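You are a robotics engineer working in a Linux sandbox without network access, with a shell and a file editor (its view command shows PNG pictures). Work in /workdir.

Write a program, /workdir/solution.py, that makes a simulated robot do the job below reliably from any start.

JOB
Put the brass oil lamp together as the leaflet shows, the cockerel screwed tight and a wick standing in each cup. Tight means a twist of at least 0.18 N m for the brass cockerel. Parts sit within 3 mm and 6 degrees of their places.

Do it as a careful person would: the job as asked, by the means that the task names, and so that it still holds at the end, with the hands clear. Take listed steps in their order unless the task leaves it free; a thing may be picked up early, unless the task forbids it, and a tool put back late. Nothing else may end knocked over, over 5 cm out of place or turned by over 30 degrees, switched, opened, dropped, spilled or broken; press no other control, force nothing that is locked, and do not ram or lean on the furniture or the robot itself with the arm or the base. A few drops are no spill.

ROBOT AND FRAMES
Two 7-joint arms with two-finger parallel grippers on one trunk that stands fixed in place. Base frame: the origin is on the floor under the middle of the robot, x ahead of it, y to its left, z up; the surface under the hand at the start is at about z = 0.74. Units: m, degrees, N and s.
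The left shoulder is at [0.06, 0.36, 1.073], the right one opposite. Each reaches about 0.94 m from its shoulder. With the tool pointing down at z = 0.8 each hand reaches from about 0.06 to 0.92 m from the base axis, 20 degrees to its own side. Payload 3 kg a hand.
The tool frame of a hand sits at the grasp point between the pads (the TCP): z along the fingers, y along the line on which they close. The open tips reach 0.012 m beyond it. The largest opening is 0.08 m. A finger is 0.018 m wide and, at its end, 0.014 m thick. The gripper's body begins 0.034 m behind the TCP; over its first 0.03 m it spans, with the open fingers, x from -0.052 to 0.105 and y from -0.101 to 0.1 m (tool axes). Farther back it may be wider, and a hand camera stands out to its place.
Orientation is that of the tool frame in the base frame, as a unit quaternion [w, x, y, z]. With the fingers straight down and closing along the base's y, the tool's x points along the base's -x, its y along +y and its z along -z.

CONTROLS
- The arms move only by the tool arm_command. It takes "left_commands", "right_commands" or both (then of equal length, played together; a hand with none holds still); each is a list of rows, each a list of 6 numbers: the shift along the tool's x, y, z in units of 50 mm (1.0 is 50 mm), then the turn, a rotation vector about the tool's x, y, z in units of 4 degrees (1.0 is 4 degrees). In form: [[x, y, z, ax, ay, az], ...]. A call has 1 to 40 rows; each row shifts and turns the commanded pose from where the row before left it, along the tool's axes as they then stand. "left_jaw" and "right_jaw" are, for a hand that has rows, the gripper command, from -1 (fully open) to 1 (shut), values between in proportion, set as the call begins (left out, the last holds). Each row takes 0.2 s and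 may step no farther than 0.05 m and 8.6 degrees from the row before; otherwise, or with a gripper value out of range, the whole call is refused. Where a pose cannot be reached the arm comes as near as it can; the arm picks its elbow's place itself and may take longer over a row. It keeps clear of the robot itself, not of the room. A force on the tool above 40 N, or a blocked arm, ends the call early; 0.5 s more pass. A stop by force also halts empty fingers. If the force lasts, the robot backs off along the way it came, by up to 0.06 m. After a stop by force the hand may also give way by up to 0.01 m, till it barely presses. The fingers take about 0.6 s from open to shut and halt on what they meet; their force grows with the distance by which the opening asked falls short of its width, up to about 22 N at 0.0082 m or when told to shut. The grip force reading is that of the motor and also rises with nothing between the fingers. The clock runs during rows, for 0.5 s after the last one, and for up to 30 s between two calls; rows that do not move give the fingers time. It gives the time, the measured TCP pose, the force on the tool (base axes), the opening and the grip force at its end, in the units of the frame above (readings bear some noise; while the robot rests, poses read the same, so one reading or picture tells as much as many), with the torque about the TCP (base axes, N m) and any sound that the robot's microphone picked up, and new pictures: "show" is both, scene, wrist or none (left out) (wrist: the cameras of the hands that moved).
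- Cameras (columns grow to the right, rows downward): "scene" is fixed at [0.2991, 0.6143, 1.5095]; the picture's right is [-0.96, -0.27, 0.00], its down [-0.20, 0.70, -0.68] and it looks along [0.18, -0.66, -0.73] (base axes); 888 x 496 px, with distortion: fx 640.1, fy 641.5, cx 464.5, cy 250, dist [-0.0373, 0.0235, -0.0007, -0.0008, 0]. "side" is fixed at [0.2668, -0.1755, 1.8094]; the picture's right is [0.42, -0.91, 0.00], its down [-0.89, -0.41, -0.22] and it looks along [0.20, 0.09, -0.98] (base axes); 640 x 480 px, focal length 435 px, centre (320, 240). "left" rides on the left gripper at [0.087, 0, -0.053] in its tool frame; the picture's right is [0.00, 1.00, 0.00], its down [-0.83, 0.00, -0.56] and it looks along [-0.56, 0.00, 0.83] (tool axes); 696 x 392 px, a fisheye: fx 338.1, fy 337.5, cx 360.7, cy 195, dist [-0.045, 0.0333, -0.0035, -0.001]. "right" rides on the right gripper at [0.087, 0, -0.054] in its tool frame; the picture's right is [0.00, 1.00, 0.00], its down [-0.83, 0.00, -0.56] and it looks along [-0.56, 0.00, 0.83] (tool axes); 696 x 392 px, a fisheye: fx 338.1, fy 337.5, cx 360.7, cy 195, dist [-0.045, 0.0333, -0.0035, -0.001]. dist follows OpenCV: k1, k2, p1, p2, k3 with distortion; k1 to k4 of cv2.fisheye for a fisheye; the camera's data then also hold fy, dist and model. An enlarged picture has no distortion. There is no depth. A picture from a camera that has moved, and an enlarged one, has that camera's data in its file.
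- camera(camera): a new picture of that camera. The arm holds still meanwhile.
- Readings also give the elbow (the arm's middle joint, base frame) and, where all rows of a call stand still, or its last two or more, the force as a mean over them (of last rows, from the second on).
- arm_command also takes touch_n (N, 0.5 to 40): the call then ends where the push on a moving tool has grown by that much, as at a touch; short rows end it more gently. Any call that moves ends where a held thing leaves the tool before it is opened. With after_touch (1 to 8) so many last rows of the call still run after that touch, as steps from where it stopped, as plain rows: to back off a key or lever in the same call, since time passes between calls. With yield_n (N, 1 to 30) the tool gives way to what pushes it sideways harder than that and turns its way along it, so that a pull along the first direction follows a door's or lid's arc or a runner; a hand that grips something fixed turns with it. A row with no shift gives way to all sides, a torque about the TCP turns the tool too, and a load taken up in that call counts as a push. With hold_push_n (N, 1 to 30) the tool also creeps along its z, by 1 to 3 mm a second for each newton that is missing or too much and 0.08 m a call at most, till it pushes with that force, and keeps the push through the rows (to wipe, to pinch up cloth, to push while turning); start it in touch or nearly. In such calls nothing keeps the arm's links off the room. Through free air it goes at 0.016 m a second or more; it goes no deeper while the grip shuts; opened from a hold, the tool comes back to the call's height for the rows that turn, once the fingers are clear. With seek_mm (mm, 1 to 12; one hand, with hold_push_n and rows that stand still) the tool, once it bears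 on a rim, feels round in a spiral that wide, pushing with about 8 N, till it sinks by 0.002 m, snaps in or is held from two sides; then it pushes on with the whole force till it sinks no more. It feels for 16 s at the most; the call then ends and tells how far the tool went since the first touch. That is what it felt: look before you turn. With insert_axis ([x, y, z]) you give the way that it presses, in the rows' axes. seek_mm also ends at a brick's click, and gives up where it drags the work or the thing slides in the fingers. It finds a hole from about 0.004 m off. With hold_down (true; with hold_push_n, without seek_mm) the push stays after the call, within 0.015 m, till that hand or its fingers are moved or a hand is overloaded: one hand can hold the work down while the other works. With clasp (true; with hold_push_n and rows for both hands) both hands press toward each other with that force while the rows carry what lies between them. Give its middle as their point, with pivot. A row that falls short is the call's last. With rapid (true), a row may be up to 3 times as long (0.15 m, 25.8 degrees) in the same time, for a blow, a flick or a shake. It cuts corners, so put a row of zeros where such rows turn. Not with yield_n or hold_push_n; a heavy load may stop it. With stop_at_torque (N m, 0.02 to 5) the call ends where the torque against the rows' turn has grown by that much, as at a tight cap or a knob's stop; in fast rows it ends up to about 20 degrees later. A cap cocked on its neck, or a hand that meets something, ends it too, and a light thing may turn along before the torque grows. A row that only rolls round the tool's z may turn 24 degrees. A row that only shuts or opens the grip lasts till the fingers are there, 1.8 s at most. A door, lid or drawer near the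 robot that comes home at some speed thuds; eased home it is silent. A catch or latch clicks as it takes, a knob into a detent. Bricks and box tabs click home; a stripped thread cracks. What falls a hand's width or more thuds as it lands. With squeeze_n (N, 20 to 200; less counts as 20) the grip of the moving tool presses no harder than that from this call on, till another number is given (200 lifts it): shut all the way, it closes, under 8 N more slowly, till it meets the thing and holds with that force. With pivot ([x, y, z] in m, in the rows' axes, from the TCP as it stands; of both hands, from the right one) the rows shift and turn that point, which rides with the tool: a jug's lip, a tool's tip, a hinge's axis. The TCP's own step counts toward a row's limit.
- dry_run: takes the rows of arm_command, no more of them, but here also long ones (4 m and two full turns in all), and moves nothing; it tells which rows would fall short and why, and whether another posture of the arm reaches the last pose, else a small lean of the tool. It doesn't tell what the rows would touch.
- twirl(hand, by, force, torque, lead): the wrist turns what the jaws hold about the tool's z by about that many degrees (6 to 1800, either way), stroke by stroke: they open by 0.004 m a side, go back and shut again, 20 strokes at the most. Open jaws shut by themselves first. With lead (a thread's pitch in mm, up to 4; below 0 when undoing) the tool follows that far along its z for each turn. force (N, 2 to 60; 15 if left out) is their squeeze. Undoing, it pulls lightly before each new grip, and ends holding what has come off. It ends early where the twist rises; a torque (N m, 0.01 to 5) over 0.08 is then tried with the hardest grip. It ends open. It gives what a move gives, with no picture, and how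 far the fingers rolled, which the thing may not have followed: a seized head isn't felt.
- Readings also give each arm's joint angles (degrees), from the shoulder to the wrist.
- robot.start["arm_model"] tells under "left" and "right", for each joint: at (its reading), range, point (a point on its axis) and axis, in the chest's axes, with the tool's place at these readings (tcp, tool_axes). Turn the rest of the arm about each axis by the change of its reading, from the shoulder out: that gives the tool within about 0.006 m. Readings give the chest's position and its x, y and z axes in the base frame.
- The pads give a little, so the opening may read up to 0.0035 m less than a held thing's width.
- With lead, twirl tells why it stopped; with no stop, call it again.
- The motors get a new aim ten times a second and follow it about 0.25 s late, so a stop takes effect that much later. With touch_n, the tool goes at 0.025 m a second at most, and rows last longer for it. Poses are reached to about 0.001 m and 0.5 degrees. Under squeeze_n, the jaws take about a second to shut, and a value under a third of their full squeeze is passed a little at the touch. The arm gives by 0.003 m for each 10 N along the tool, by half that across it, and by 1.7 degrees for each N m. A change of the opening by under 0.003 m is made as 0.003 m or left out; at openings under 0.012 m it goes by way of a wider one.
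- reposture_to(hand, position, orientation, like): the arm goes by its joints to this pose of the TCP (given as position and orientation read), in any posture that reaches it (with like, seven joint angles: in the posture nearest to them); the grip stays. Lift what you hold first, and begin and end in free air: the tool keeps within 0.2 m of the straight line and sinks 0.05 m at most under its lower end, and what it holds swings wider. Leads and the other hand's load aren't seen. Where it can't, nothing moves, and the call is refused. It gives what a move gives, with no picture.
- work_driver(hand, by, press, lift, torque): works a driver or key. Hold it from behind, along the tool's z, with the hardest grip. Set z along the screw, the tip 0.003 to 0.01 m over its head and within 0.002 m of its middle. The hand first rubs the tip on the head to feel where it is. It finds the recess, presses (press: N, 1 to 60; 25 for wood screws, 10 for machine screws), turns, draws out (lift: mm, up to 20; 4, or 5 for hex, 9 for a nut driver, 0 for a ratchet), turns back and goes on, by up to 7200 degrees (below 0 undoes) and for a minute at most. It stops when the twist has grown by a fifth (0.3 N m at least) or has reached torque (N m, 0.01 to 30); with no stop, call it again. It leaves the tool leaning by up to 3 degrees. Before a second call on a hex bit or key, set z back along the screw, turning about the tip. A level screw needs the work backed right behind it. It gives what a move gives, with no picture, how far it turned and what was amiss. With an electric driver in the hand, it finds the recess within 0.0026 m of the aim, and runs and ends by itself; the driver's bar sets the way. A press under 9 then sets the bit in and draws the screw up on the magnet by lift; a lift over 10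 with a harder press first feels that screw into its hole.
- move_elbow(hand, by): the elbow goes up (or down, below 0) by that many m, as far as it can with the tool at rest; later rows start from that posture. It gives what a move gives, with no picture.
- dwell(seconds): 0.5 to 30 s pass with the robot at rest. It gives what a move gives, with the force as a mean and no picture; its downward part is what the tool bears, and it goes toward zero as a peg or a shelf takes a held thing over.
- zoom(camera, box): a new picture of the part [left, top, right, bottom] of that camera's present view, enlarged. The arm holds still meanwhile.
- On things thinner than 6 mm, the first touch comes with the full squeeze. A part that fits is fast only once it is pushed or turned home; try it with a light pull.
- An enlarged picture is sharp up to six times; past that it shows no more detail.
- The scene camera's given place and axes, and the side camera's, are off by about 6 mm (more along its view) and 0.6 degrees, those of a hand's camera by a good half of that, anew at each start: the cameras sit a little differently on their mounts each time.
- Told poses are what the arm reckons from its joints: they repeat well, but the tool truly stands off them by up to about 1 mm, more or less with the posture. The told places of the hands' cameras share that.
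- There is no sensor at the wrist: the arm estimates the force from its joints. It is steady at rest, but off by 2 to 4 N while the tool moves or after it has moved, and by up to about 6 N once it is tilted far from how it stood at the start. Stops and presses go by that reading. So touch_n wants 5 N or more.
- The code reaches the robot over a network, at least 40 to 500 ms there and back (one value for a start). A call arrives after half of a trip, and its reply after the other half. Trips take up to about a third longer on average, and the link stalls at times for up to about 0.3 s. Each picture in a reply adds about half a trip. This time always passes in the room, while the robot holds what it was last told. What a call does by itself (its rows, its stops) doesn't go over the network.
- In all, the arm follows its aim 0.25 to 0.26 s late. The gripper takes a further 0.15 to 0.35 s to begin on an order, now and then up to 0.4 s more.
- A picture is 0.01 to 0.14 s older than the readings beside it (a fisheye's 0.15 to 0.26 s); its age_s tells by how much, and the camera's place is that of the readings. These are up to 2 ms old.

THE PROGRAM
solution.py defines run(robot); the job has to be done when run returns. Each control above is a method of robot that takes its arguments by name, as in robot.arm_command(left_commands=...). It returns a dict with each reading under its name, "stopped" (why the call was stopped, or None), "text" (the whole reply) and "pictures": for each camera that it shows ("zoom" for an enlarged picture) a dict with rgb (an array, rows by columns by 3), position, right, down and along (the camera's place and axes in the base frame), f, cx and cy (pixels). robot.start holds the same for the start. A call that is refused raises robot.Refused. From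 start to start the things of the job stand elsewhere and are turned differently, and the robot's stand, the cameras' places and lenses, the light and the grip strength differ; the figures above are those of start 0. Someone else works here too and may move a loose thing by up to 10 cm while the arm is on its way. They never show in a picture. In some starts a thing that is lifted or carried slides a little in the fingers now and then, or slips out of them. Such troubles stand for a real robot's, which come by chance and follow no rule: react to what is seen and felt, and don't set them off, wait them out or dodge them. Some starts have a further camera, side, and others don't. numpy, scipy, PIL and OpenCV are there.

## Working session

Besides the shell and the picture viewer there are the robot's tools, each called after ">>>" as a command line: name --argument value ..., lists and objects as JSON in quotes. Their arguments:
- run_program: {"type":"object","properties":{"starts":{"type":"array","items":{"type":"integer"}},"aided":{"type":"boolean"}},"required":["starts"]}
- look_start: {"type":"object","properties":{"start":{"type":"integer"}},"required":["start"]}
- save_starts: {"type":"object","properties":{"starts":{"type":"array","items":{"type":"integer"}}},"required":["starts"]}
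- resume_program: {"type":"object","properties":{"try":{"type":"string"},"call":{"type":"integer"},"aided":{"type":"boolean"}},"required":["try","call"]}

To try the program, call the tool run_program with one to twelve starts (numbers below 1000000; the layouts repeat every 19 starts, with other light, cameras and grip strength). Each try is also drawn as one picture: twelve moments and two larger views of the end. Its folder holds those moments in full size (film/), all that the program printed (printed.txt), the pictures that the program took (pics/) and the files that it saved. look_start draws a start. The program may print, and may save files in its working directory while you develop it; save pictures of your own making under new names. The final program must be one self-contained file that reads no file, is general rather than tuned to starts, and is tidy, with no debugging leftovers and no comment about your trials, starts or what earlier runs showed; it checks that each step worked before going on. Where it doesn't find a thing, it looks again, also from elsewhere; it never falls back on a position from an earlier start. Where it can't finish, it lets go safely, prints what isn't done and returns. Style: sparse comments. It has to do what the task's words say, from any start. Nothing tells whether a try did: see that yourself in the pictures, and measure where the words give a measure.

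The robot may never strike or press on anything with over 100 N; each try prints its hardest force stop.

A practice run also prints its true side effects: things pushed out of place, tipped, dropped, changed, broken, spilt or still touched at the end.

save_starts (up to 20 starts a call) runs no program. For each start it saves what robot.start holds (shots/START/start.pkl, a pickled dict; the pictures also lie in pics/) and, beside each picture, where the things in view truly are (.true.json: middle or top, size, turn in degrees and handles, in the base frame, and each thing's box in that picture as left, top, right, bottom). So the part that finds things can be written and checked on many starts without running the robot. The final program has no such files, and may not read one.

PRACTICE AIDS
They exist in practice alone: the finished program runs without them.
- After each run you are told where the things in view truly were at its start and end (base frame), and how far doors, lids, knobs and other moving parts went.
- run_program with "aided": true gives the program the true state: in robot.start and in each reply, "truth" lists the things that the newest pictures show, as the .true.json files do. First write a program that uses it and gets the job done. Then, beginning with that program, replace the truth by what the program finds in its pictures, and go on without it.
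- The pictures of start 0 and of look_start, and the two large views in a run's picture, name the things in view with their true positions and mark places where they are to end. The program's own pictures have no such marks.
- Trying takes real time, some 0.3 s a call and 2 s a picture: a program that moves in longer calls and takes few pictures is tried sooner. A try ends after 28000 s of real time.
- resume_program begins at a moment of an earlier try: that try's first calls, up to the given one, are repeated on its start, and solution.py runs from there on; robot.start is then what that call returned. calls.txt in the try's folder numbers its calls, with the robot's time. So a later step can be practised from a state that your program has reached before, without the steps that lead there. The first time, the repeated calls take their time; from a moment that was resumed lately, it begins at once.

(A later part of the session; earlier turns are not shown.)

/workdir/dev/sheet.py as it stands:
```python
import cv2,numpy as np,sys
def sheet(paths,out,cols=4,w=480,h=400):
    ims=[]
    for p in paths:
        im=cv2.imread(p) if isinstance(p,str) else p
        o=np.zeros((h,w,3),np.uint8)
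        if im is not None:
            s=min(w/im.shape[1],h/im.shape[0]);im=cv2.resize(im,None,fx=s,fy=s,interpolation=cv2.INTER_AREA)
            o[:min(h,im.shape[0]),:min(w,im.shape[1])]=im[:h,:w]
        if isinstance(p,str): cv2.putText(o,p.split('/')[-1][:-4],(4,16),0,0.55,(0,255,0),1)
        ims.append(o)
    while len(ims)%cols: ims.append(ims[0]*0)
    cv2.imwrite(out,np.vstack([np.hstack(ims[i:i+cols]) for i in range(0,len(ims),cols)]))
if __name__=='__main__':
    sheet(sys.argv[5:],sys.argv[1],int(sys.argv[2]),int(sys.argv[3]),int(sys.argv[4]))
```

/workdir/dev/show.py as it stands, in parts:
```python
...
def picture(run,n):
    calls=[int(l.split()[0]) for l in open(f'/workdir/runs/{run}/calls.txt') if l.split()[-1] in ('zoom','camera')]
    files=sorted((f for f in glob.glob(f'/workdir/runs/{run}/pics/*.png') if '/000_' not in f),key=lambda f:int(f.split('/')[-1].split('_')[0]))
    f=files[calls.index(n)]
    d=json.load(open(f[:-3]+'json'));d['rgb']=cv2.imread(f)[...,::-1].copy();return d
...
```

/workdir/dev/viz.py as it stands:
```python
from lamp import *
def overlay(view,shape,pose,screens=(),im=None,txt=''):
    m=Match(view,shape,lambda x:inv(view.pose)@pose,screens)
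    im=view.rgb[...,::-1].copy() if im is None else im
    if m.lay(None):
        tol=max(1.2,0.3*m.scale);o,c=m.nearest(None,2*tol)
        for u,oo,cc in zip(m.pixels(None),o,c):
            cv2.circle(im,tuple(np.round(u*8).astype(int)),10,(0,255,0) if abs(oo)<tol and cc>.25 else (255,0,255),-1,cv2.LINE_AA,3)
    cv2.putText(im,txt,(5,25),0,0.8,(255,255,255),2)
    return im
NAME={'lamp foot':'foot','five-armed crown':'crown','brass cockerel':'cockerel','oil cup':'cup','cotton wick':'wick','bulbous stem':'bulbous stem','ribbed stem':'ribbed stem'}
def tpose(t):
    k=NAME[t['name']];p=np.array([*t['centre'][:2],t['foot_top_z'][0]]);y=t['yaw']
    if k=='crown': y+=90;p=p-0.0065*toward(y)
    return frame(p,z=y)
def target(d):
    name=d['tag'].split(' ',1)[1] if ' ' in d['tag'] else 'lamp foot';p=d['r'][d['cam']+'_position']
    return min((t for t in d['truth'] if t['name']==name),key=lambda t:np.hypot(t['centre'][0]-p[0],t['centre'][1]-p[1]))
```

>>> run_program --starts '[144,145,146,147,148,149,150,151,152,153,154,155]'

```text
start 144: the program ran to its end; ended at 808 s after 465 calls; force stops 0; side effects: none; picture: runs/032_start144/film.png
truly, at the start (base frame, m): lamp foot middle [0.639, 0.125, 0.831], turned 88.0 degrees; bulbous stem middle [0.572, -0.013, 0.768], turned -17.0 degrees; five-armed crown middle [0.606, 0.321, 0.751], turned -167.0 degrees; ribbed stem middle [0.48, 0.188, 0.761], turned -163.0 degrees; oil cup middle [0.701, -0.016, 0.751], turned -167.0 degrees; cotton wick middle [0.704, -0.186, 0.757], turned -64.0 degrees; oil cup middle [0.513, 0.085, 0.751], turned 67.0 degrees; cotton wick middle [0.441, -0.009, 0.757], turned -96.0 degrees; oil cup middle [0.772, -0.166, 0.751], turned -104.0 degrees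; cotton wick middle [0.681, -0.069, 0.757], turned 162.0 degrees; oil cup middle [0.778, 0.044, 0.751], turned -168.0 degrees; cotton wick middle [0.62, -0.22, 0.757], turned 0.0 degrees; oil cup middle [0.606, -0.117, 0.751], turned -65.0 degrees; cotton wick middle [0.806, -0.071, 0.757], turned 13.0 degrees; brass cockerel middle [0.764, 0.168, 0.774], turned 82.0 degrees; biscuit middle [0.609, -0.339, 0.756], turned -90.0 degrees
truly, at the end (base frame, m): lamp foot middle [0.641, 0.122, 0.831], turned 87.0 degrees; bulbous stem middle [0.641, 0.122, 0.818], turned -7.0 degrees; five-armed crown middle [0.644, 0.116, 0.857], turned -151.0 degrees; ribbed stem middle [0.641, 0.122, 0.889], turned -169.0 degrees; oil cup middle [0.672, 0.065, 0.856], turned -107.0 degrees; cotton wick middle [0.594, 0.073, 0.873], turned 15.0 degrees; oil cup middle [0.649, 0.186, 0.856], turned -15.0 degrees; cotton wick middle [0.581, 0.149, 0.873], turned -61.0 degrees; oil cup middle [0.595, 0.074, 0.856], turned -41.0 degrees; cotton wick middle [0.705, 0.134, 0.873], turned 27.0 degrees; oil cup middle [0.705, 0.134, 0.856], turned 114.0 degrees; cotton wick middle [0.649, 0.187, 0.873], turned -9.0 degrees; oil cup middle [0.581, 0.149, 0.856], turned 0.0 degrees; cotton wick middle [0.673, 0.064, 0.873], turned 43.0 degrees; brass cockerel middle [0.641, 0.122, 0.944], turned 129.0 degrees; red box inner wall middle [0.451, -0.62, 0.741], turned to 0.0 degrees (shut 90.0, open 0.0)
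truly, parts that move: red box left front ear turns from 90 (shut) to 0 (open) degrees: -0 at the start, -0 to -0 on the way, -0 at the end; red box inner wall turns from 90 (shut) to 0 (open) degrees: 0 at the start, 0 to 0 on the way, 0 at the end

start 145: the program ran to its end; ended at 814 s after 443 calls; force stops 0; side effects: none; picture: runs/032_start145/film.png
truly, at the start (base frame, m): lamp foot middle [0.575, -0.02, 0.831], turned 18.0 degrees; bulbous stem middle [0.402, 0.171, 0.768], turned -91.0 degrees; five-armed crown middle [0.622, 0.235, 0.751], turned -96.0 degrees; ribbed stem middle [0.503, 0.232, 0.761], turned -125.0 degrees; oil cup middle [0.432, 0.078, 0.751], turned -123.0 degrees; cotton wick middle [0.674, -0.332, 0.757], turned -136.0 degrees; oil cup middle [0.408, -0.06, 0.751], turned -10.0 degrees; cotton wick middle [0.409, -0.114, 0.757], turned 116.0 degrees; oil cup middle [0.703, 0.035, 0.751], turned -16.0 degrees; cotton wick middle [0.727, -0.221, 0.757], turned -118.0 degrees; oil cup middle [0.483, -0.298, 0.751], turned 79.0 degrees; cotton wick middle [0.674, -0.136, 0.757], turned -140.0 degrees; oil cup middle [0.659, -0.194, 0.751], turned 122.0 degrees; cotton wick middle [0.715, -0.102, 0.757], turned 107.0 degrees; brass cockerel middle [0.465, 0.169, 0.774], turned 50.0 degrees; pittu tube middle [0.685, 0.38, 0.802], turned 90.0 degrees
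truly, at the end (base frame, m): lamp foot middle [0.573, -0.02, 0.831], turned 16.0 degrees; bulbous stem middle [0.573, -0.02, 0.818], turned -112.0 degrees; five-armed crown middle [0.576, -0.015, 0.857], turned -32.0 degrees; ribbed stem middle [0.573, -0.02, 0.889], turned -127.0 degrees; oil cup middle [0.578, -0.086, 0.856], turned -74.0 degrees; cotton wick middle [0.529, 0.03, 0.873], turned -158.0 degrees; oil cup middle [0.637, -0.036, 0.856], turned 81.0 degrees; cotton wick middle [0.606, 0.037, 0.873], turned 40.0 degrees; oil cup middle [0.53, 0.03, 0.856], turned 69.0 degrees; cotton wick middle [0.51, -0.045, 0.873], turned -129.0 degrees; oil cup middle [0.607, 0.036, 0.856], turned 43.0 degrees; cotton wick middle [0.638, -0.036, 0.873], turned -109.0 degrees; oil cup middle [0.511, -0.045, 0.856], turned 97.0 degrees; cotton wick middle [0.577, -0.086, 0.873], turned 97.0 degrees; brass cockerel middle [0.573, -0.02, 0.944], turned 128.0 degrees; red box left front ear middle [0.457, -0.613, 0.741], turned to -0.0 degrees (shut 90.0, open 0.0)
truly, parts that move: red box left front ear turns from 90 (shut) to 0 (open) degrees: -0 at the start, -0 to -0 on the way, -0 at the end
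Setback: stopped in row 10 (right hand): the held thing left the tool; the commanded pose is now the measured one.

start 146: the program ran to its end; ended at 1045 s after 651 calls; force stops 0; side effects: none; picture: runs/032_start146/film.png
truly, at the start (base frame, m): lamp foot middle [0.628, -0.046, 0.831], turned 100.0 degrees; bulbous stem middle [0.5, 0.113, 0.768], turned -1.0 degrees; five-armed crown middle [0.674, 0.19, 0.751], turned 85.0 degrees; ribbed stem middle [0.495, 0.223, 0.761], turned 117.0 degrees; oil cup middle [0.476, -0.186, 0.751], turned 99.0 degrees; cotton wick middle [0.763, -0.156, 0.757], turned 70.0 degrees; oil cup middle [0.406, -0.253, 0.751], turned -15.0 degrees; cotton wick middle [0.563, -0.362, 0.757], turned -23.0 degrees; oil cup middle [0.484, -0.004, 0.751], turned 147.0 degrees; cotton wick middle [0.468, -0.278, 0.757], turned 135.0 degrees; oil cup middle [0.767, -0.099, 0.751], turned -84.0 degrees; cotton wick middle [0.636, -0.312, 0.757], turned -39.0 degrees; oil cup middle [0.624, -0.186, 0.751], turned -30.0 degrees; cotton wick middle [0.438, -0.372, 0.757], turned 99.0 degrees; brass cockerel middle [0.396, 0.072, 0.774], turned -119.0 degrees; biscuit middle [0.559, -0.489, 0.756], turned -90.0 degrees
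truly, at the end (base frame, m): lamp foot middle [0.66, 0.0, 0.831], turned 99.0 degrees; bulbous stem middle [0.66, 0.0, 0.818], turned 3.0 degrees; five-armed crown middle [0.658, 0.006, 0.857], turned 18.0 degrees; ribbed stem middle [0.66, 0.0, 0.889], turned 109.0 degrees; oil cup middle [0.641, 0.063, 0.856], turned 116.0 degrees; cotton wick middle [0.593, 0.001, 0.873], turned 41.0 degrees; oil cup middle [0.714, -0.039, 0.856], turned -6.0 degrees; cotton wick middle [0.714, -0.04, 0.873], turned 134.0 degrees; oil cup middle [0.594, 0.001, 0.856], turned -154.0 degrees; cotton wick middle [0.641, 0.063, 0.873], turned 167.0 degrees; oil cup middle [0.64, -0.063, 0.856], turned -42.0 degrees; cotton wick middle [0.64, -0.063, 0.873], turned 61.0 degrees; oil cup middle [0.713, 0.038, 0.856], turned -179.0 degrees; cotton wick middle [0.713, 0.039, 0.873], turned 93.0 degrees; brass cockerel middle [0.66, 0.0, 0.944], turned -52.0 degrees; oil cake middle [0.518, -0.561, 0.762], turned -90.0 degrees
Setback: the cup has moved.
Setback: the right arm fell short.

start 147: the program ran to its end; ended at 893 s after 472 calls; force stops 0; side effects: none; picture: runs/032_start147/film.png
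truly, at the start (base frame, m): lamp foot middle [0.561, 0.174, 0.831], turned -19.0 degrees; bulbous stem middle [0.351, 0.186, 0.768], turned 46.0 degrees; five-armed crown middle [0.577, 0.376, 0.751], turned -5.0 degrees; ribbed stem middle [0.425, 0.391, 0.761], turned -59.0 degrees; oil cup middle [0.395, 0.013, 0.751], turned 175.0 degrees; cotton wick middle [0.638, 0.018, 0.757], turned 66.0 degrees; oil cup middle [0.536, -0.129, 0.751], turned -2.0 degrees; cotton wick middle [0.697, -0.082, 0.757], turned 175.0 degrees; oil cup middle [0.459, -0.072, 0.751], turned -71.0 degrees; cotton wick middle [0.531, 0.022, 0.757], turned 92.0 degrees; oil cup middle [0.603, -0.052, 0.751], turned -170.0 degrees; cotton wick middle [0.457, -0.132, 0.757], turned -36.0 degrees; oil cup middle [0.348, -0.064, 0.751], turned 174.0 degrees; cotton wick middle [0.442, 0.109, 0.757], turned -99.0 degrees; brass cockerel middle [0.423, 0.291, 0.774], turned 39.0 degrees; pittu tube middle [0.635, 0.53, 0.802], turned 90.0 degrees
truly, at the end (base frame, m): lamp foot middle [0.561, 0.174, 0.831], turned -20.0 degrees; bulbous stem middle [0.561, 0.174, 0.818], turned 35.0 degrees; five-armed crown middle [0.56, 0.18, 0.857], turned 6.0 degrees; ribbed stem middle [0.561, 0.174, 0.889], turned -81.0 degrees; oil cup middle [0.528, 0.117, 0.856], turned 160.0 degrees; cotton wick middle [0.605, 0.124, 0.873], turned 109.0 degrees; oil cup middle [0.621, 0.2, 0.856], turned -69.0 degrees; cotton wick middle [0.555, 0.239, 0.873], turned 135.0 degrees; oil cup middle [0.555, 0.239, 0.856], turned -66.0 degrees; cotton wick middle [0.527, 0.117, 0.873], turned 92.0 degrees; oil cup middle [0.605, 0.124, 0.856], turned -119.0 degrees; cotton wick middle [0.622, 0.202, 0.873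], turned -73.0 degrees; oil cup middle [0.496, 0.188, 0.856], turned -124.0 degrees; cotton wick middle [0.496, 0.188, 0.873], turned -140.0 degrees; brass cockerel middle [0.561, 0.174, 0.944], turned 149.0 degrees; red box inner wall middle [0.351, -0.57, 0.741], turned to 0.0 degrees (shut 90.0, open 0.0)
truly, parts that move: red box inner wall turns from 90 (shut) to 0 (open) degrees: 0 at the start, 0 to 0 on the way, 0 at the end

start 148: the program ran to its end; ended at 786 s after 495 calls; force stops 0; side effects: none; picture: runs/032_start148/film.png
truly, at the start (base frame, m): lamp foot middle [0.603, 0.151, 0.831], turned 93.0 degrees; bulbous stem middle [0.451, 0.135, 0.768], turned 25.0 degrees; five-armed crown middle [0.785, 0.235, 0.751], turned -96.0 degrees; ribbed stem middle [0.565, 0.263, 0.761], turned -34.0 degrees; oil cup middle [0.56, -0.293, 0.751], turned -109.0 degrees; cotton wick middle [0.505, 0.059, 0.757], turned 112.0 degrees; oil cup middle [0.452, -0.076, 0.751], turned 35.0 degrees; cotton wick middle [0.581, -0.165, 0.757], turned 83.0 degrees; oil cup middle [0.49, -0.155, 0.751], turned 47.0 degrees; cotton wick middle [0.917, -0.217, 0.757], turned 179.0 degrees; oil cup middle [0.792, -0.007, 0.751], turned -95.0 degrees; cotton wick middle [0.771, -0.121, 0.757], turned 56.0 degrees; oil cup middle [0.671, -0.191, 0.751], turned 18.0 degrees; cotton wick middle [0.881, -0.233, 0.757], turned 85.0 degrees; brass cockerel middle [0.591, -0.056, 0.774], turned -124.0 degrees; pittu tube middle [0.735, 0.38, 0.802], turned 90.0 degrees
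truly, at the end (base frame, m): lamp foot middle [0.604, 0.151, 0.831], turned 93.0 degrees; bulbous stem middle [0.604, 0.151, 0.818], turned 35.0 degrees; five-armed crown middle [0.608, 0.146, 0.857], turned -138.0 degrees; ribbed stem middle [0.603, 0.151, 0.889], turned -26.0 degrees; oil cup middle [0.598, 0.216, 0.856], turned -133.0 degrees; cotton wick middle [0.539, 0.164, 0.873], turned 38.0 degrees; oil cup middle [0.571, 0.094, 0.856], turned 18.0 degrees; cotton wick middle [0.666, 0.178, 0.873], turned 17.0 degrees; oil cup middle [0.665, 0.177, 0.856], turned -20.0 degrees; cotton wick middle [0.598, 0.217, 0.873], turned 125.0 degrees; oil cup middle [0.648, 0.101, 0.856], turned -44.0 degrees; cotton wick middle [0.571, 0.094, 0.873], turned 88.0 degrees; oil cup middle [0.539, 0.165, 0.856], turned -39.0 degrees; cotton wick middle [0.648, 0.101, 0.873], turned 144.0 degrees; brass cockerel middle [0.603, 0.151, 0.944], turned -27.0 degrees; red box left front ear middle [0.507, -0.613, 0.741], turned to -0.0 degrees (shut 90.0, open 0.0)
truly, parts that move: red box left front ear turns from 90 (shut) to 0 (open) degrees: -0 at the start, -0 to -0 on the way, -0 at the end
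Setback: the cup has moved.

start 149: the program ran to its end; ended at 832 s after 452 calls; force stops 0; side effects: none; picture: runs/032_start149/film.png
truly, at the start (base frame, m): lamp foot middle [0.506, 0.011, 0.831], turned 177.0 degrees; bulbous stem middle [0.385, 0.158, 0.768], turned -117.0 degrees; five-armed crown middle [0.666, 0.244, 0.751], turned 97.0 degrees; ribbed stem middle [0.357, 0.052, 0.761], turned -13.0 degrees; oil cup middle [0.459, -0.269, 0.751], turned -158.0 degrees; cotton wick middle [0.36, -0.099, 0.757], turned 177.0 degrees; oil cup middle [0.389, -0.017, 0.751], turned -157.0 degrees; cotton wick middle [0.338, -0.304, 0.757], turned -4.0 degrees; oil cup middle [0.389, -0.171, 0.751], turned 108.0 degrees; cotton wick middle [0.627, -0.306, 0.757], turned -24.0 degrees; oil cup middle [0.365, -0.247, 0.751], turned -58.0 degrees; cotton wick middle [0.665, 0.021, 0.757], turned 49.0 degrees; oil cup middle [0.574, -0.198, 0.751], turned 145.0 degrees; cotton wick middle [0.565, -0.266, 0.757], turned -155.0 degrees; brass cockerel middle [0.383, 0.247, 0.774], turned 39.0 degrees; pittu tube middle [0.635, 0.38, 0.802], turned 90.0 degrees
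truly, at the end (base frame, m): lamp foot middle [0.506, 0.011, 0.831], turned 177.0 degrees; bulbous stem middle [0.506, 0.011, 0.818], turned -135.0 degrees; five-armed crown middle [0.501, 0.015, 0.857], turned 53.0 degrees; ribbed stem middle [0.506, 0.011, 0.889], turned -58.0 degrees; oil cup middle [0.572, 0.01, 0.856], turned 141.0 degrees; cotton wick middle [0.452, -0.027, 0.873], turned 92.0 degrees; oil cup middle [0.452, -0.027, 0.856], turned -136.0 degrees; cotton wick middle [0.527, 0.074, 0.873], turned -9.0 degrees; oil cup middle [0.453, 0.05, 0.856], turned 161.0 degrees; cotton wick middle [0.452, 0.051, 0.873], turned 44.0 degrees; oil cup middle [0.527, 0.074, 0.856], turned -77.0 degrees; cotton wick middle [0.526, -0.052, 0.873], turned -9.0 degrees; oil cup middle [0.526, -0.051, 0.856], turned -167.0 degrees; cotton wick middle [0.572, 0.011, 0.873], turned 53.0 degrees; brass cockerel middle [0.506, 0.011, 0.944], turned 114.0 degrees; red box left front ear middle [0.407, -0.613, 0.741], turned to -0.0 degrees (shut 90.0, open 0.0)
truly, parts that move: red box left front ear turns from 90 (shut) to 0 (open) degrees: -0 at the start, -0 to -0 on the way, -0 at the end
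Setback: the bulbous stem has moved.

start 150: the program ran to its end; ended at 778 s after 459 calls; force stops 0; side effects: none; picture: runs/032_start150/film.png
truly, at the start (base frame, m): lamp foot middle [0.58, -0.07, 0.831], turned 176.0 degrees; bulbous stem middle [0.481, 0.055, 0.768], turned 142.0 degrees; five-armed crown middle [0.66, 0.131, 0.751], turned -10.0 degrees; ribbed stem middle [0.52, 0.247, 0.761], turned 20.0 degrees; oil cup middle [0.762, -0.155, 0.751], turned -90.0 degrees; cotton wick middle [0.462, -0.161, 0.757], turned -42.0 degrees; oil cup middle [0.426, -0.326, 0.751], turned 5.0 degrees; cotton wick middle [0.711, -0.072, 0.757], turned -23.0 degrees; oil cup middle [0.45, -0.048, 0.751], turned 34.0 degrees; cotton wick middle [0.397, -0.228, 0.757], turned -64.0 degrees; oil cup middle [0.54, -0.366, 0.751], turned -53.0 degrees; cotton wick middle [0.546, -0.178, 0.757], turned -152.0 degrees; oil cup middle [0.623, -0.328, 0.751], turned -144.0 degrees; cotton wick middle [0.69, -0.146, 0.757], turned 52.0 degrees; brass cockerel middle [0.496, 0.19, 0.774], turned -150.0 degrees; pittu tube middle [0.685, 0.33, 0.802], turned 90.0 degrees
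truly, at the end (base frame, m): lamp foot middle [0.569, -0.06, 0.831], turned 174.0 degrees; bulbous stem middle [0.568, -0.06, 0.818], turned 125.0 degrees; five-armed crown middle [0.572, -0.055, 0.857], turned -31.0 degrees; ribbed stem middle [0.569, -0.06, 0.889], turned 3.0 degrees; oil cup middle [0.633, -0.075, 0.856], turned 138.0 degrees; cotton wick middle [0.603, -0.005, 0.873], turned -132.0 degrees; oil cup middle [0.526, -0.011, 0.856], turned 61.0 degrees; cotton wick middle [0.633, -0.075, 0.873], turned 9.0 degrees; oil cup middle [0.603, -0.005, 0.856], turned -56.0 degrees; cotton wick middle [0.527, -0.011, 0.873], turned -52.0 degrees; oil cup middle [0.508, -0.087, 0.856], turned 30.0 degrees; cotton wick middle [0.509, -0.088, 0.873], turned -142.0 degrees; oil cup middle [0.575, -0.126, 0.856], turned -4.0 degrees; cotton wick middle [0.575, -0.127, 0.873], turned 27.0 degrees; brass cockerel middle [0.569, -0.06, 0.944], turned -53.0 degrees; oil cake middle [0.518, -0.561, 0.762], turned -90.0 degrees

start 151: the program ran to its end; ended at 697 s after 421 calls; force stops 0; side effects: none; picture: runs/032_start151/film.png
truly, at the start (base frame, m): lamp foot middle [0.643, 0.061, 0.831], turned 90.0 degrees; bulbous stem middle [0.571, 0.335, 0.768], turned -128.0 degrees; five-armed crown middle [0.764, 0.254, 0.751], turned -153.0 degrees; ribbed stem middle [0.511, 0.177, 0.761], turned 108.0 degrees; oil cup middle [0.764, -0.06, 0.751], turned -9.0 degrees; cotton wick middle [0.516, -0.254, 0.757], turned -55.0 degrees; oil cup middle [0.447, 0.131, 0.751], turned 26.0 degrees; cotton wick middle [0.765, 0.123, 0.757], turned -146.0 degrees; oil cup middle [0.465, -0.017, 0.751], turned -52.0 degrees; cotton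 wick middle [0.53, -0.172, 0.757], turned 80.0 degrees; oil cup middle [0.534, 0.084, 0.751], turned -2.0 degrees; cotton wick middle [0.726, -0.175, 0.757], turned 45.0 degrees; oil cup middle [0.606, -0.197, 0.751], turned 80.0 degrees; cotton wick middle [0.558, -0.05, 0.757], turned 89.0 degrees; brass cockerel middle [0.459, 0.289, 0.774], turned 49.0 degrees; biscuit middle [0.609, -0.389, 0.756], turned -90.0 degrees
truly, at the end (base frame, m): lamp foot middle [0.645, 0.061, 0.831], turned 90.0 degrees; bulbous stem middle [0.645, 0.062, 0.818], turned -148.0 degrees; five-armed crown middle [0.649, 0.057, 0.857], turned -138.0 degrees; ribbed stem middle [0.645, 0.061, 0.889], turned 103.0 degrees; oil cup middle [0.58, 0.075, 0.856], turned -110.0 degrees; cotton wick middle [0.637, 0.126, 0.873], turned -48.0 degrees; oil cup middle [0.689, 0.013, 0.856], turned 84.0 degrees; cotton wick middle [0.58, 0.075, 0.873], turned -67.0 degrees; oil cup middle [0.704, 0.088, 0.856], turned -146.0 degrees; cotton wick middle [0.705, 0.089, 0.873], turned 31.0 degrees; oil cup middle [0.612, 0.004, 0.856], turned 58.0 degrees; cotton wick middle [0.69, 0.012, 0.873], turned 118.0 degrees; oil cup middle [0.637, 0.126, 0.856], turned 72.0 degrees; cotton wick middle [0.612, 0.004, 0.873], turned 89.0 degrees; brass cockerel middle [0.645, 0.061, 0.944], turned 137.0 degrees; red box inner wall middle [0.451, -0.67, 0.741], turned to 0.0 degrees (shut 90.0, open 0.0)
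truly, parts that move: red box inner wall turns from 90 (shut) to 0 (open) degrees: 0 at the start, 0 to 0 on the way, 0 at the end

start 152: the program ran to its end; ended at 778 s after 458 calls; force stops 0; side effects: none; picture: runs/032_start152/film.png
truly, at the start (base frame, m): lamp foot middle [0.524, -0.005, 0.831], turned 175.0 degrees; bulbous stem middle [0.392, 0.044, 0.768], turned 140.0 degrees; five-armed crown middle [0.599, 0.192, 0.751], turned 74.0 degrees; ribbed stem middle [0.366, -0.02, 0.761], turned 21.0 degrees; oil cup middle [0.659, -0.188, 0.751], turned 59.0 degrees; cotton wick middle [0.626, -0.089, 0.757], turned -165.0 degrees; oil cup middle [0.349, -0.237, 0.751], turned 101.0 degrees; cotton wick middle [0.427, -0.231, 0.757], turned 33.0 degrees; oil cup middle [0.358, -0.107, 0.751], turned 69.0 degrees; cotton wick middle [0.544, -0.3, 0.757], turned 96.0 degrees; oil cup middle [0.574, -0.167, 0.751], turned 7.0 degrees; cotton wick middle [0.463, -0.113, 0.757], turned -157.0 degrees; oil cup middle [0.53, -0.242, 0.751], turned 3.0 degrees; cotton wick middle [0.588, -0.243, 0.757], turned 151.0 degrees; brass cockerel middle [0.305, 0.11, 0.774], turned -74.0 degrees; biscuit middle [0.459, -0.439, 0.756], turned -90.0 degrees
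truly, at the end (base frame, m): lamp foot middle [0.524, -0.005, 0.831], turned 175.0 degrees; bulbous stem middle [0.524, -0.004, 0.818], turned 140.0 degrees; five-armed crown middle [0.519, -0.001, 0.857], turned 54.0 degrees; ribbed stem middle [0.524, -0.004, 0.889], turned -40.0 degrees; oil cup middle [0.59, -0.005, 0.856], turned -135.0 degrees; cotton wick middle [0.472, -0.043, 0.873], turned 99.0 degrees; oil cup middle [0.471, -0.043, 0.856], turned 1.0 degrees; cotton wick middle [0.544, -0.068, 0.873], turned -10.0 degrees; oil cup middle [0.471, 0.035, 0.856], turned 75.0 degrees; cotton wick middle [0.471, 0.036, 0.873], turned 120.0 degrees; oil cup middle [0.543, -0.067, 0.856], turned 25.0 degrees; cotton wick middle [0.589, -0.006, 0.873], turned -83.0 degrees; oil cup middle [0.545, 0.059, 0.856], turned -72.0 degrees; cotton wick middle [0.544, 0.061, 0.873], turned 90.0 degrees; brass cockerel middle [0.523, -0.004, 0.944], turned -43.0 degrees; oil cake middle [0.418, -0.511, 0.762], turned -90.0 degrees

start 153: the program ran to its end; ended at 877 s after 492 calls; force stops 0; side effects: none; picture: runs/032_start153/film.png
truly, at the start (base frame, m): lamp foot middle [0.568, 0.042, 0.831], turned 91.0 degrees; bulbous stem middle [0.445, 0.175, 0.768], turned 83.0 degrees; five-armed crown middle [0.615, 0.241, 0.751], turned -103.0 degrees; ribbed stem middle [0.431, 0.113, 0.761], turned -114.0 degrees; oil cup middle [0.407, -0.24, 0.751], turned -71.0 degrees; cotton wick middle [0.407, -0.119, 0.757], turned 57.0 degrees; oil cup middle [0.411, -0.048, 0.751], turned -82.0 degrees; cotton wick middle [0.386, 0.005, 0.757], turned -5.0 degrees; oil cup middle [0.694, -0.263, 0.751], turned 13.0 degrees; cotton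 wick middle [0.676, -0.079, 0.757], turned 78.0 degrees; oil cup middle [0.541, -0.176, 0.751], turned -23.0 degrees; cotton wick middle [0.664, 0.002, 0.757], turned 11.0 degrees; oil cup middle [0.641, -0.182, 0.751], turned 148.0 degrees; cotton wick middle [0.61, -0.25, 0.757], turned 101.0 degrees; brass cockerel middle [0.343, 0.233, 0.774], turned -19.0 degrees; fudge middle [0.591, -0.389, 0.758], turned -6.0 degrees
truly, at the end (base frame, m): lamp foot middle [0.563, 0.048, 0.831], turned 79.0 degrees; bulbous stem middle [0.563, 0.048, 0.818], turned 69.0 degrees; five-armed crown middle [0.57, 0.048, 0.857], turned -89.0 degrees; ribbed stem middle [0.563, 0.048, 0.889], turned -126.0 degrees; oil cup middle [0.509, 0.086, 0.856], turned 0.0 degrees; cotton wick middle [0.583, 0.112, 0.873], turned 69.0 degrees; oil cup middle [0.586, -0.015, 0.856], turned -48.0 degrees; cotton wick middle [0.585, -0.014, 0.873], turned 89.0 degrees; oil cup middle [0.511, 0.008, 0.856], turned 110.0 degrees; cotton wick middle [0.627, 0.05, 0.873], turned -179.0 degrees; oil cup middle [0.583, 0.111, 0.856], turned -100.0 degrees; cotton wick middle [0.512, 0.009, 0.873], turned 153.0 degrees; oil cup middle [0.628, 0.049, 0.856], turned 9.0 degrees; cotton wick middle [0.509, 0.086, 0.873], turned 126.0 degrees; brass cockerel middle [0.563, 0.048, 0.944], turned -97.0 degrees; red box left front ear middle [0.407, -0.563, 0.741], turned to -0.0 degrees (shut 90.0, open 0.0)
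truly, parts that move: red box left front ear turns from 90 (shut) to 0 (open) degrees: -0 at the start, -0 to -0 on the way, -0 at the end
Setback: stopped in row 4 (right hand): the held thing left the tool; the commanded pose is now the measured one.

start 154: the program ran to its end; ended at 719 s after 439 calls; force stops 0; side effects: none; picture: runs/032_start154/film.png
truly, at the start (base frame, m): lamp foot middle [0.678, 0.056, 0.831], turned -35.0 degrees; bulbous stem middle [0.493, 0.037, 0.768], turned 99.0 degrees; five-armed crown middle [0.716, 0.294, 0.751], turned -89.0 degrees; ribbed stem middle [0.396, 0.022, 0.761], turned 63.0 degrees; oil cup middle [0.411, 0.195, 0.751], turned -113.0 degrees; cotton wick middle [0.734, -0.204, 0.757], turned -163.0 degrees; oil cup middle [0.62, -0.261, 0.751], turned -56.0 degrees; cotton wick middle [0.772, -0.203, 0.757], turned -85.0 degrees; oil cup middle [0.391, -0.143, 0.751], turned 143.0 degrees; cotton wick middle [0.455, -0.215, 0.757], turned -146.0 degrees; oil cup middle [0.415, -0.066, 0.751], turned -135.0 degrees; cotton wick middle [0.639, -0.187, 0.757], turned 87.0 degrees; oil cup middle [0.592, -0.129, 0.751], turned -80.0 degrees; cotton wick middle [0.782, -0.279, 0.757], turned -103.0 degrees; brass cockerel middle [0.476, 0.115, 0.774], turned -145.0 degrees; biscuit middle [0.559, -0.389, 0.756], turned -90.0 degrees
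truly, at the end (base frame, m): lamp foot middle [0.678, 0.056, 0.831], turned -35.0 degrees; bulbous stem middle [0.678, 0.056, 0.818], turned 111.0 degrees; five-armed crown middle [0.683, 0.053, 0.857], turned -121.0 degrees; ribbed stem middle [0.678, 0.056, 0.889], turned 74.0 degrees; oil cup middle [0.664, -0.008, 0.856], turned -126.0 degrees; cotton wick middle [0.664, -0.008, 0.873], turned -132.0 degrees; oil cup middle [0.735, 0.023, 0.856], turned 123.0 degrees; cotton wick middle [0.612, 0.051, 0.873], turned -94.0 degrees; oil cup middle [0.652, 0.117, 0.856], turned 166.0 degrees; cotton wick middle [0.652, 0.117, 0.873], turned -122.0 degrees; oil cup middle [0.612, 0.051, 0.856], turned -54.0 degrees; cotton wick middle [0.728, 0.102, 0.873], turned -7.0 degrees; oil cup middle [0.728, 0.1, 0.856], turned 174.0 degrees; cotton wick middle [0.736, 0.022, 0.873], turned 105.0 degrees; brass cockerel middle [0.677, 0.057, 0.944], turned -40.0 degrees; red box left front ear middle [0.457, -0.563, 0.741], turned to -0.0 degrees (shut 90.0, open 0.0)
truly, parts that move: red box left front ear turns from 90 (shut) to 0 (open) degrees: -0 at the start, -0 to -0 on the way, -0 at the end

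start 155: the program ran to its end; ended at 698 s after 418 calls; force stops 0; side effects: none; picture: runs/032_start155/film.png
truly, at the start (base frame, m): lamp foot middle [0.438, -0.034, 0.831], turned -5.0 degrees; bulbous stem middle [0.49, -0.22, 0.768], turned -86.0 degrees; five-armed crown middle [0.629, 0.17, 0.751], turned -102.0 degrees; ribbed stem middle [0.356, 0.14, 0.761], turned 49.0 degrees; oil cup middle [0.696, 0.015, 0.751], turned 160.0 degrees; cotton wick middle [0.407, -0.31, 0.757], turned 163.0 degrees; oil cup middle [0.593, -0.244, 0.751], turned 84.0 degrees; cotton wick middle [0.554, -0.005, 0.757], turned 28.0 degrees; oil cup middle [0.628, -0.038, 0.751], turned 92.0 degrees; cotton wick middle [0.678, -0.131, 0.757], turned 148.0 degrees; oil cup middle [0.561, -0.129, 0.751], turned -144.0 degrees; cotton wick middle [0.512, -0.292, 0.757], turned 5.0 degrees; oil cup middle [0.35, -0.165, 0.751], turned 57.0 degrees; cotton wick middle [0.656, -0.233, 0.757], turned -28.0 degrees; brass cockerel middle [0.435, 0.162, 0.774], turned -164.0 degrees; fudge middle [0.591, -0.439, 0.758], turned -6.0 degrees
truly, at the end (base frame, m): lamp foot middle [0.438, -0.033, 0.831], turned -5.0 degrees; bulbous stem middle [0.438, -0.033, 0.818], turned -70.0 degrees; five-armed crown middle [0.445, -0.033, 0.857], turned -90.0 degrees; ribbed stem middle [0.439, -0.033, 0.889], turned 80.0 degrees; oil cup middle [0.385, 0.005, 0.856], turned 168.0 degrees; cotton wick middle [0.506, -0.032, 0.873], turned 117.0 degrees; oil cup middle [0.385, -0.073, 0.856], turned 120.0 degrees; cotton wick middle [0.459, 0.03, 0.873], turned 99.0 degrees; oil cup middle [0.459, 0.03, 0.856], turned 88.0 degrees; cotton wick middle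 [0.459, -0.096, 0.873], turned -163.0 degrees; oil cup middle [0.505, -0.033, 0.856], turned -84.0 degrees; cotton wick middle [0.386, 0.006, 0.873], turned 59.0 degrees; oil cup middle [0.459, -0.096, 0.856], turned 45.0 degrees; cotton wick middle [0.386, -0.074, 0.873], turned 9.0 degrees; brass cockerel middle [0.438, -0.033, 0.944], turned -68.0 degrees; red box left front ear middle [0.407, -0.613, 0.741], turned to -0.0 degrees (shut 90.0, open 0.0)
truly, parts that move: red box left front ear turns from 90 (shut) to 0 (open) degrees: -0 at the start, -0 to -0 on the way, -0 at the end
```

```bash
cd /workdir; for s in 146 148 149 153; do echo == $s; cat runs/032_start$s/printed.txt; ls runs/032_start$s | tr '\n' ' '; done; grep -c . runs/032_start153/calls.txt; head -5 runs/032_start153/calls.txt
```

```text
== 146
Setback: the cup has moved.
Setback: the right arm fell short.
calls.txt film film.png pics printed.txt solution.py == 148
Setback: the cup has moved.
calls.txt film film.png pics printed.txt solution.py == 149
Setback: the bulbous stem has moved.
calls.txt film film.png pics printed.txt solution.py == 153
Setback: stopped in row 4 (right hand): the held thing left the tool; the commanded pose is now the measured one.
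calls.txt film film.png pics printed.txt solution.py 492
1 2.7 s arm_command
2 2.8 s camera
3 3.1 s camera
4 5.7 s arm_command
5 5.9 s camera
```

View /workdir/runs/032_start153/film.png

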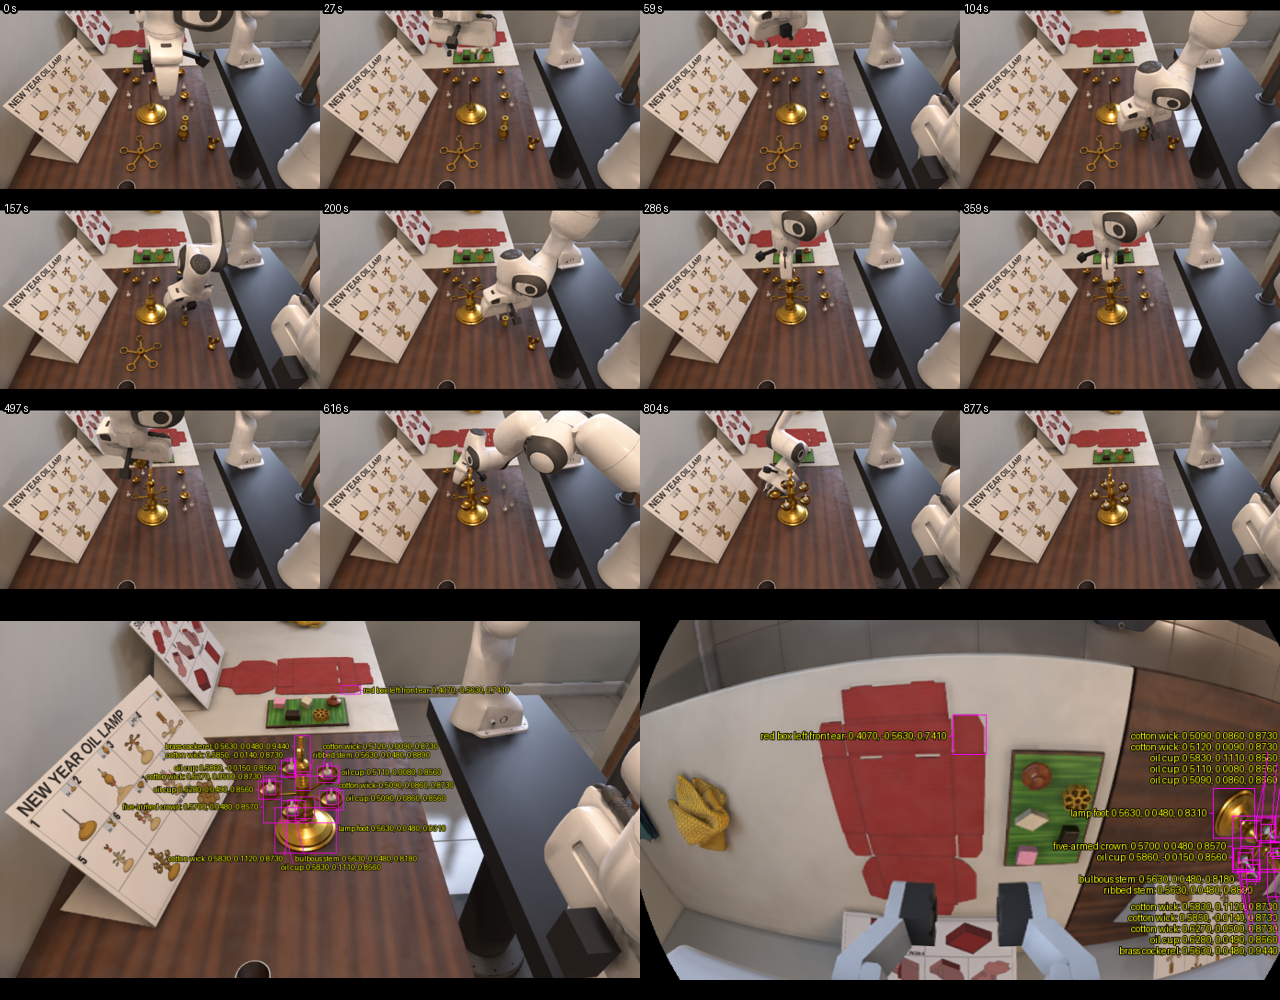

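```bash
cd /workdir; cat dev/pics.py; for s in 146 148 149 153; do echo == $s; awk '$4=="camera"{printf "%s ", $1}' runs/032_start$s/calls.txt; echo; done; ls runs/032_start148/pics | head -30
```

```text
from show import *
run=sys.argv[1];ims=[]
for n in sys.argv[2:]:
    d=picture(run,int(n));im=d['rgb'][...,::-1].copy();cv2.putText(im,n,(10,40),0,1.2,(0,255,0),2);ims.append(im);print(n,np.round(d['position'],3))
sheet(ims,'/workdir/dev/a.jpg',min(len(ims),3),420,420)
== 146
2 3 5 6 8 9 11 12 274 275 277 278 280 281 283 284 576 577 579 580 582 583 585 586 
== 148
2 3 5 6 8 9 11 12 312 313 315 316 318 319 321 322 
== 149
2 3 5 6 8 9 11 12 57 58 60 61 63 64 66 67 
== 153
2 3 5 6 8 9 11 12 305 306 308 309 311 312 314 315 
000_left.json
000_left.png
000_right.json
000_right.png
000_scene.json
000_scene.png
000_side.json
000_side.png
002_left.json
002_left.png
003_right.json
003_right.png
006_left.json
006_left.png
007_right.json
007_right.png
009_left.json
009_left.png
010_right.json
010_right.png
013_left.json
013_left.png
014_right.json
014_right.png
019_zoom.json
019_zoom.png
023_zoom.json
023_zoom.png
027_zoom.json
027_zoom.png
```

```bash
cd /workdir; sed -n '260,274p' runs/032_start146/calls.txt | tr '\n' ';'; echo; sed -n '560,576p' runs/032_start146/calls.txt | tr '\n' ';'; echo;  sed -n '298,312p' runs/032_start148/calls.txt | tr '\n' ';'; echo; sed -n '42,57p' runs/032_start149/calls.txt | tr '\n' ';'; echo; cat dev/show.py
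```

```text
260 508.0 s arm_command;261 508.0 s dry_run;262 508.1 s dry_run;263 511.3 s arm_command;264 513.1 s arm_command;265 513.1 s zoom;266 514.5 s arm_command;267 514.6 s zoom;268 515.9 s arm_command;269 516.0 s dry_run;270 517.1 s arm_command;271 519.5 s arm_command;272 519.6 s dry_run;273 522.6 s arm_command;274 522.7 s camera;
560 925.9 s zoom;561 927.3 s arm_command;562 927.3 s zoom;563 929.1 s arm_command;564 930.3 s arm_command;565 931.3 s arm_command;566 932.5 s arm_command;567 933.7 s arm_command;568 935.1 s arm_command;569 935.2 s zoom;570 938.4 s arm_command;571 939.6 s arm_command;572 939.6 s dry_run;573 940.9 s arm_command;574 940.9 s dry_run;575 944.5 s arm_command;576 944.6 s camera;
298 528.6 s zoom;299 529.1 s dry_run;300 529.2 s dry_run;301 532.3 s arm_command;302 534.2 s arm_command;303 534.3 s zoom;304 535.7 s arm_command;305 535.8 s zoom;306 536.8 s arm_command;307 536.9 s dry_run;308 537.9 s arm_command;309 540.2 s arm_command;310 540.3 s dry_run;311 544.0 s arm_command;312 544.1 s camera;
42 79.5 s arm_command;43 79.8 s zoom;44 97.0 s arm_command;45 97.2 s dry_run;46 97.5 s dry_run;47 101.2 s arm_command;48 103.0 s arm_command;49 103.3 s zoom;50 104.9 s arm_command;51 105.1 s zoom;52 106.5 s arm_command;53 108.8 s arm_command;54 109.1 s dry_run;55 109.3 s dry_run;56 112.3 s arm_command;57 112.6 s camera;
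"""show.py run call[:idx] ... -> dev/a.jpg overlay of best fit at that call"""
import sys,pickle,json,glob
sys.path.insert(0,'/workdir/dev')
from viz import *
from sheet import sheet
PIECES=list({id(p): p for v in SHAPES.values() for p, _ in v}.values())
def picture(run,n):
    calls=[int(l.split()[0]) for l in open(f'/workdir/runs/{run}/calls.txt') if l.split()[-1] in ('zoom','camera')]
    files=sorted((f for f in glob.glob(f'/workdir/runs/{run}/pics/*.png') if '/000_' not in f),key=lambda f:int(f.split('/')[-1].split('_')[0]))
    f=files[calls.index(n)]
    d=json.load(open(f[:-3]+'json'));d['rgb']=cv2.imread(f)[...,::-1].copy();return d
def fits(run): return pickle.load(open(f'/workdir/runs/{run}/fits.pkl','rb'))
def unpack(run,F):
    n,kind,score,pose,pose0,mount,scr,shape=F[:8]
    return View(picture(run,n),mount),[(PIECES[i],T) for i,T in shape],pose,[(PIECES[i],T) for i,T in scr if i is not None]
if __name__=='__main__':
    ims=[];run=None
    for a in sys.argv[1:]:
        if 'start' in a: run=a;FF=fits(run);continue
        n,*k=a.split(':');C=[F for F in FF if F[0]==int(n) and (not k or F[1].startswith(k[0]))]
        if not C: ims.append(picture(run,int(n))['rgb'][...,::-1].copy());continue
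        F=max(C,key=lambda F:F[2]);ims.append(overlay(*unpack(run,F),txt=f'{n} {F[1]} {F[2]:.2f}'))
    sheet(ims,'/workdir/dev/a.jpg',min(len(ims),3),520,520)
```

```bash
cd /workdir/dev; python3 - <<'E'
from show import *
ims=[]
for run,ns in (('032_start146',(265,267,569)),('032_start148',(303,305)),('032_start149',(49,51))):
    for n in ns:
        d=picture(run,n);im=d['rgb'][...,::-1].copy();cv2.putText(im,run[-3:]+':'+str(n),(10,40),0,1.2,(0,255,0),2);ims.append(im);print(run,n,np.round(d['position'],3))
sheet(ims,'/workdir/dev/a.jpg',4,340,340)
E
```

```text
032_start146 265 [ 0.536 -0.277  0.879]
032_start146 267 [ 0.552 -0.257  0.803]
032_start146 569 [ 0.56  -0.183  0.982]
032_start148 303 [ 0.685 -0.07   0.879]
032_start148 305 [ 0.706 -0.058  0.804]
032_start149 49 [0.361 0.241 0.948]
032_start149 51 [0.363 0.242 0.865]
```

View /workdir/dev/a.jpg

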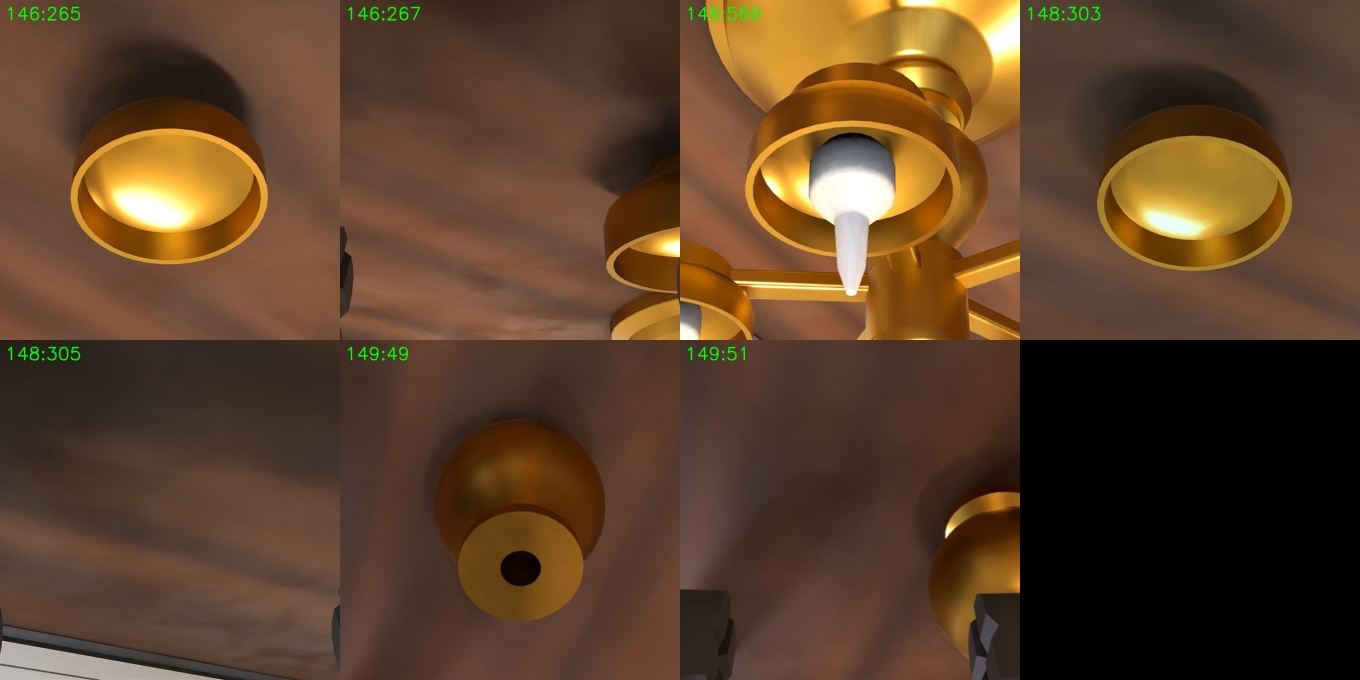

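```bash
cd /workdir; cp -r src dev/src_032; grep -E "examine -> 1[0-4]" runs/031_start115/log.txt | awk '{print $1,$5,$6}' | tr -d '[' | tr '\n' ';' | cut -c1-1500
```

```text
710 10 None;711 11 None;712 12 None;713 13 None;714 14 None;717 10 None;718 11 None;719 12 None;720 13 None;721 14 None;764 10 None;765 11 None;766 12 None;767 13 None;768 14 None;771 10 None;772 11 None;773 12 None;774 13 None;775 14 None;847 13 0.2;904 10 None;905 11 None;906 12 None;907 14 None;910 10 None;911 11 None;912 12 None;913 14 None;980 10 None;981 11 None;982 12 None;983 14 None;986 10 None;987 11 None;988 12 None;989 14 None;1065 14 0.4;1106 12 0.4;1130 10 None;1131 11 None;1134 10 None;1135 11 None;1184 10 None;1185 11 None;1188 10 None;1189 11 None;1272 10 None;1273 11 None;1277 10 None;1278 11 None;1362 10 None;1363 11 None;1367 10 None;1368 11 None;1478 10 None;1479 11 None;1482 10 None;1483 11 None;1536 10 None;1537 11 None;1540 10 None;1541 11 None;1635 10 None;1636 11 None;1639 10 None;1640 11 None;1702 10 None;1703 11 None;1706 10 None;1707 11 None;1788 10 None;1789 11 None;1792 10 None;1793 11 None;1847 10 None;1848 11 None;1852 10 None;1853 11 None;1900 10 None;1901 11 None;1904 10 None;1905 11 None;1935 10 None;1936 11 None;1940 10 None;1941 11 None;
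```

```bash
cd /workdir/dev; python3 pics.py 031_start115 710 711 717 718 1536 1540 >/dev/null; cat viz.py | head -30
```

```text
from lamp import *
def overlay(view,shape,pose,screens=(),im=None,txt=''):
    m=Match(view,shape,lambda x:inv(view.pose)@pose,screens)
    im=view.rgb[...,::-1].copy() if im is None else im
    if m.lay(None):
        tol=max(1.2,0.3*m.scale);o,c=m.nearest(None,2*tol)
        for u,oo,cc in zip(m.pixels(None),o,c):
            cv2.circle(im,tuple(np.round(u*8).astype(int)),10,(0,255,0) if abs(oo)<tol and cc>.25 else (255,0,255),-1,cv2.LINE_AA,3)
    cv2.putText(im,txt,(5,25),0,0.8,(255,255,255),2)
    return im
NAME={'lamp foot':'foot','five-armed crown':'crown','brass cockerel':'cockerel','oil cup':'cup','cotton wick':'wick','bulbous stem':'bulbous stem','ribbed stem':'ribbed stem'}
def tpose(t):
    k=NAME[t['name']];p=np.array([*t['centre'][:2],t['foot_top_z'][0]]);y=t['yaw']
    if k=='crown': y+=90;p=p-0.0065*toward(y)
    return frame(p,z=y)
def target(d):
    name=d['tag'].split(' ',1)[1] if ' ' in d['tag'] else 'lamp foot';p=d['r'][d['cam']+'_position']
    return min((t for t in d['truth'] if t['name']==name),key=lambda t:np.hypot(t['centre'][0]-p[0],t['centre'][1]-p[1]))
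```

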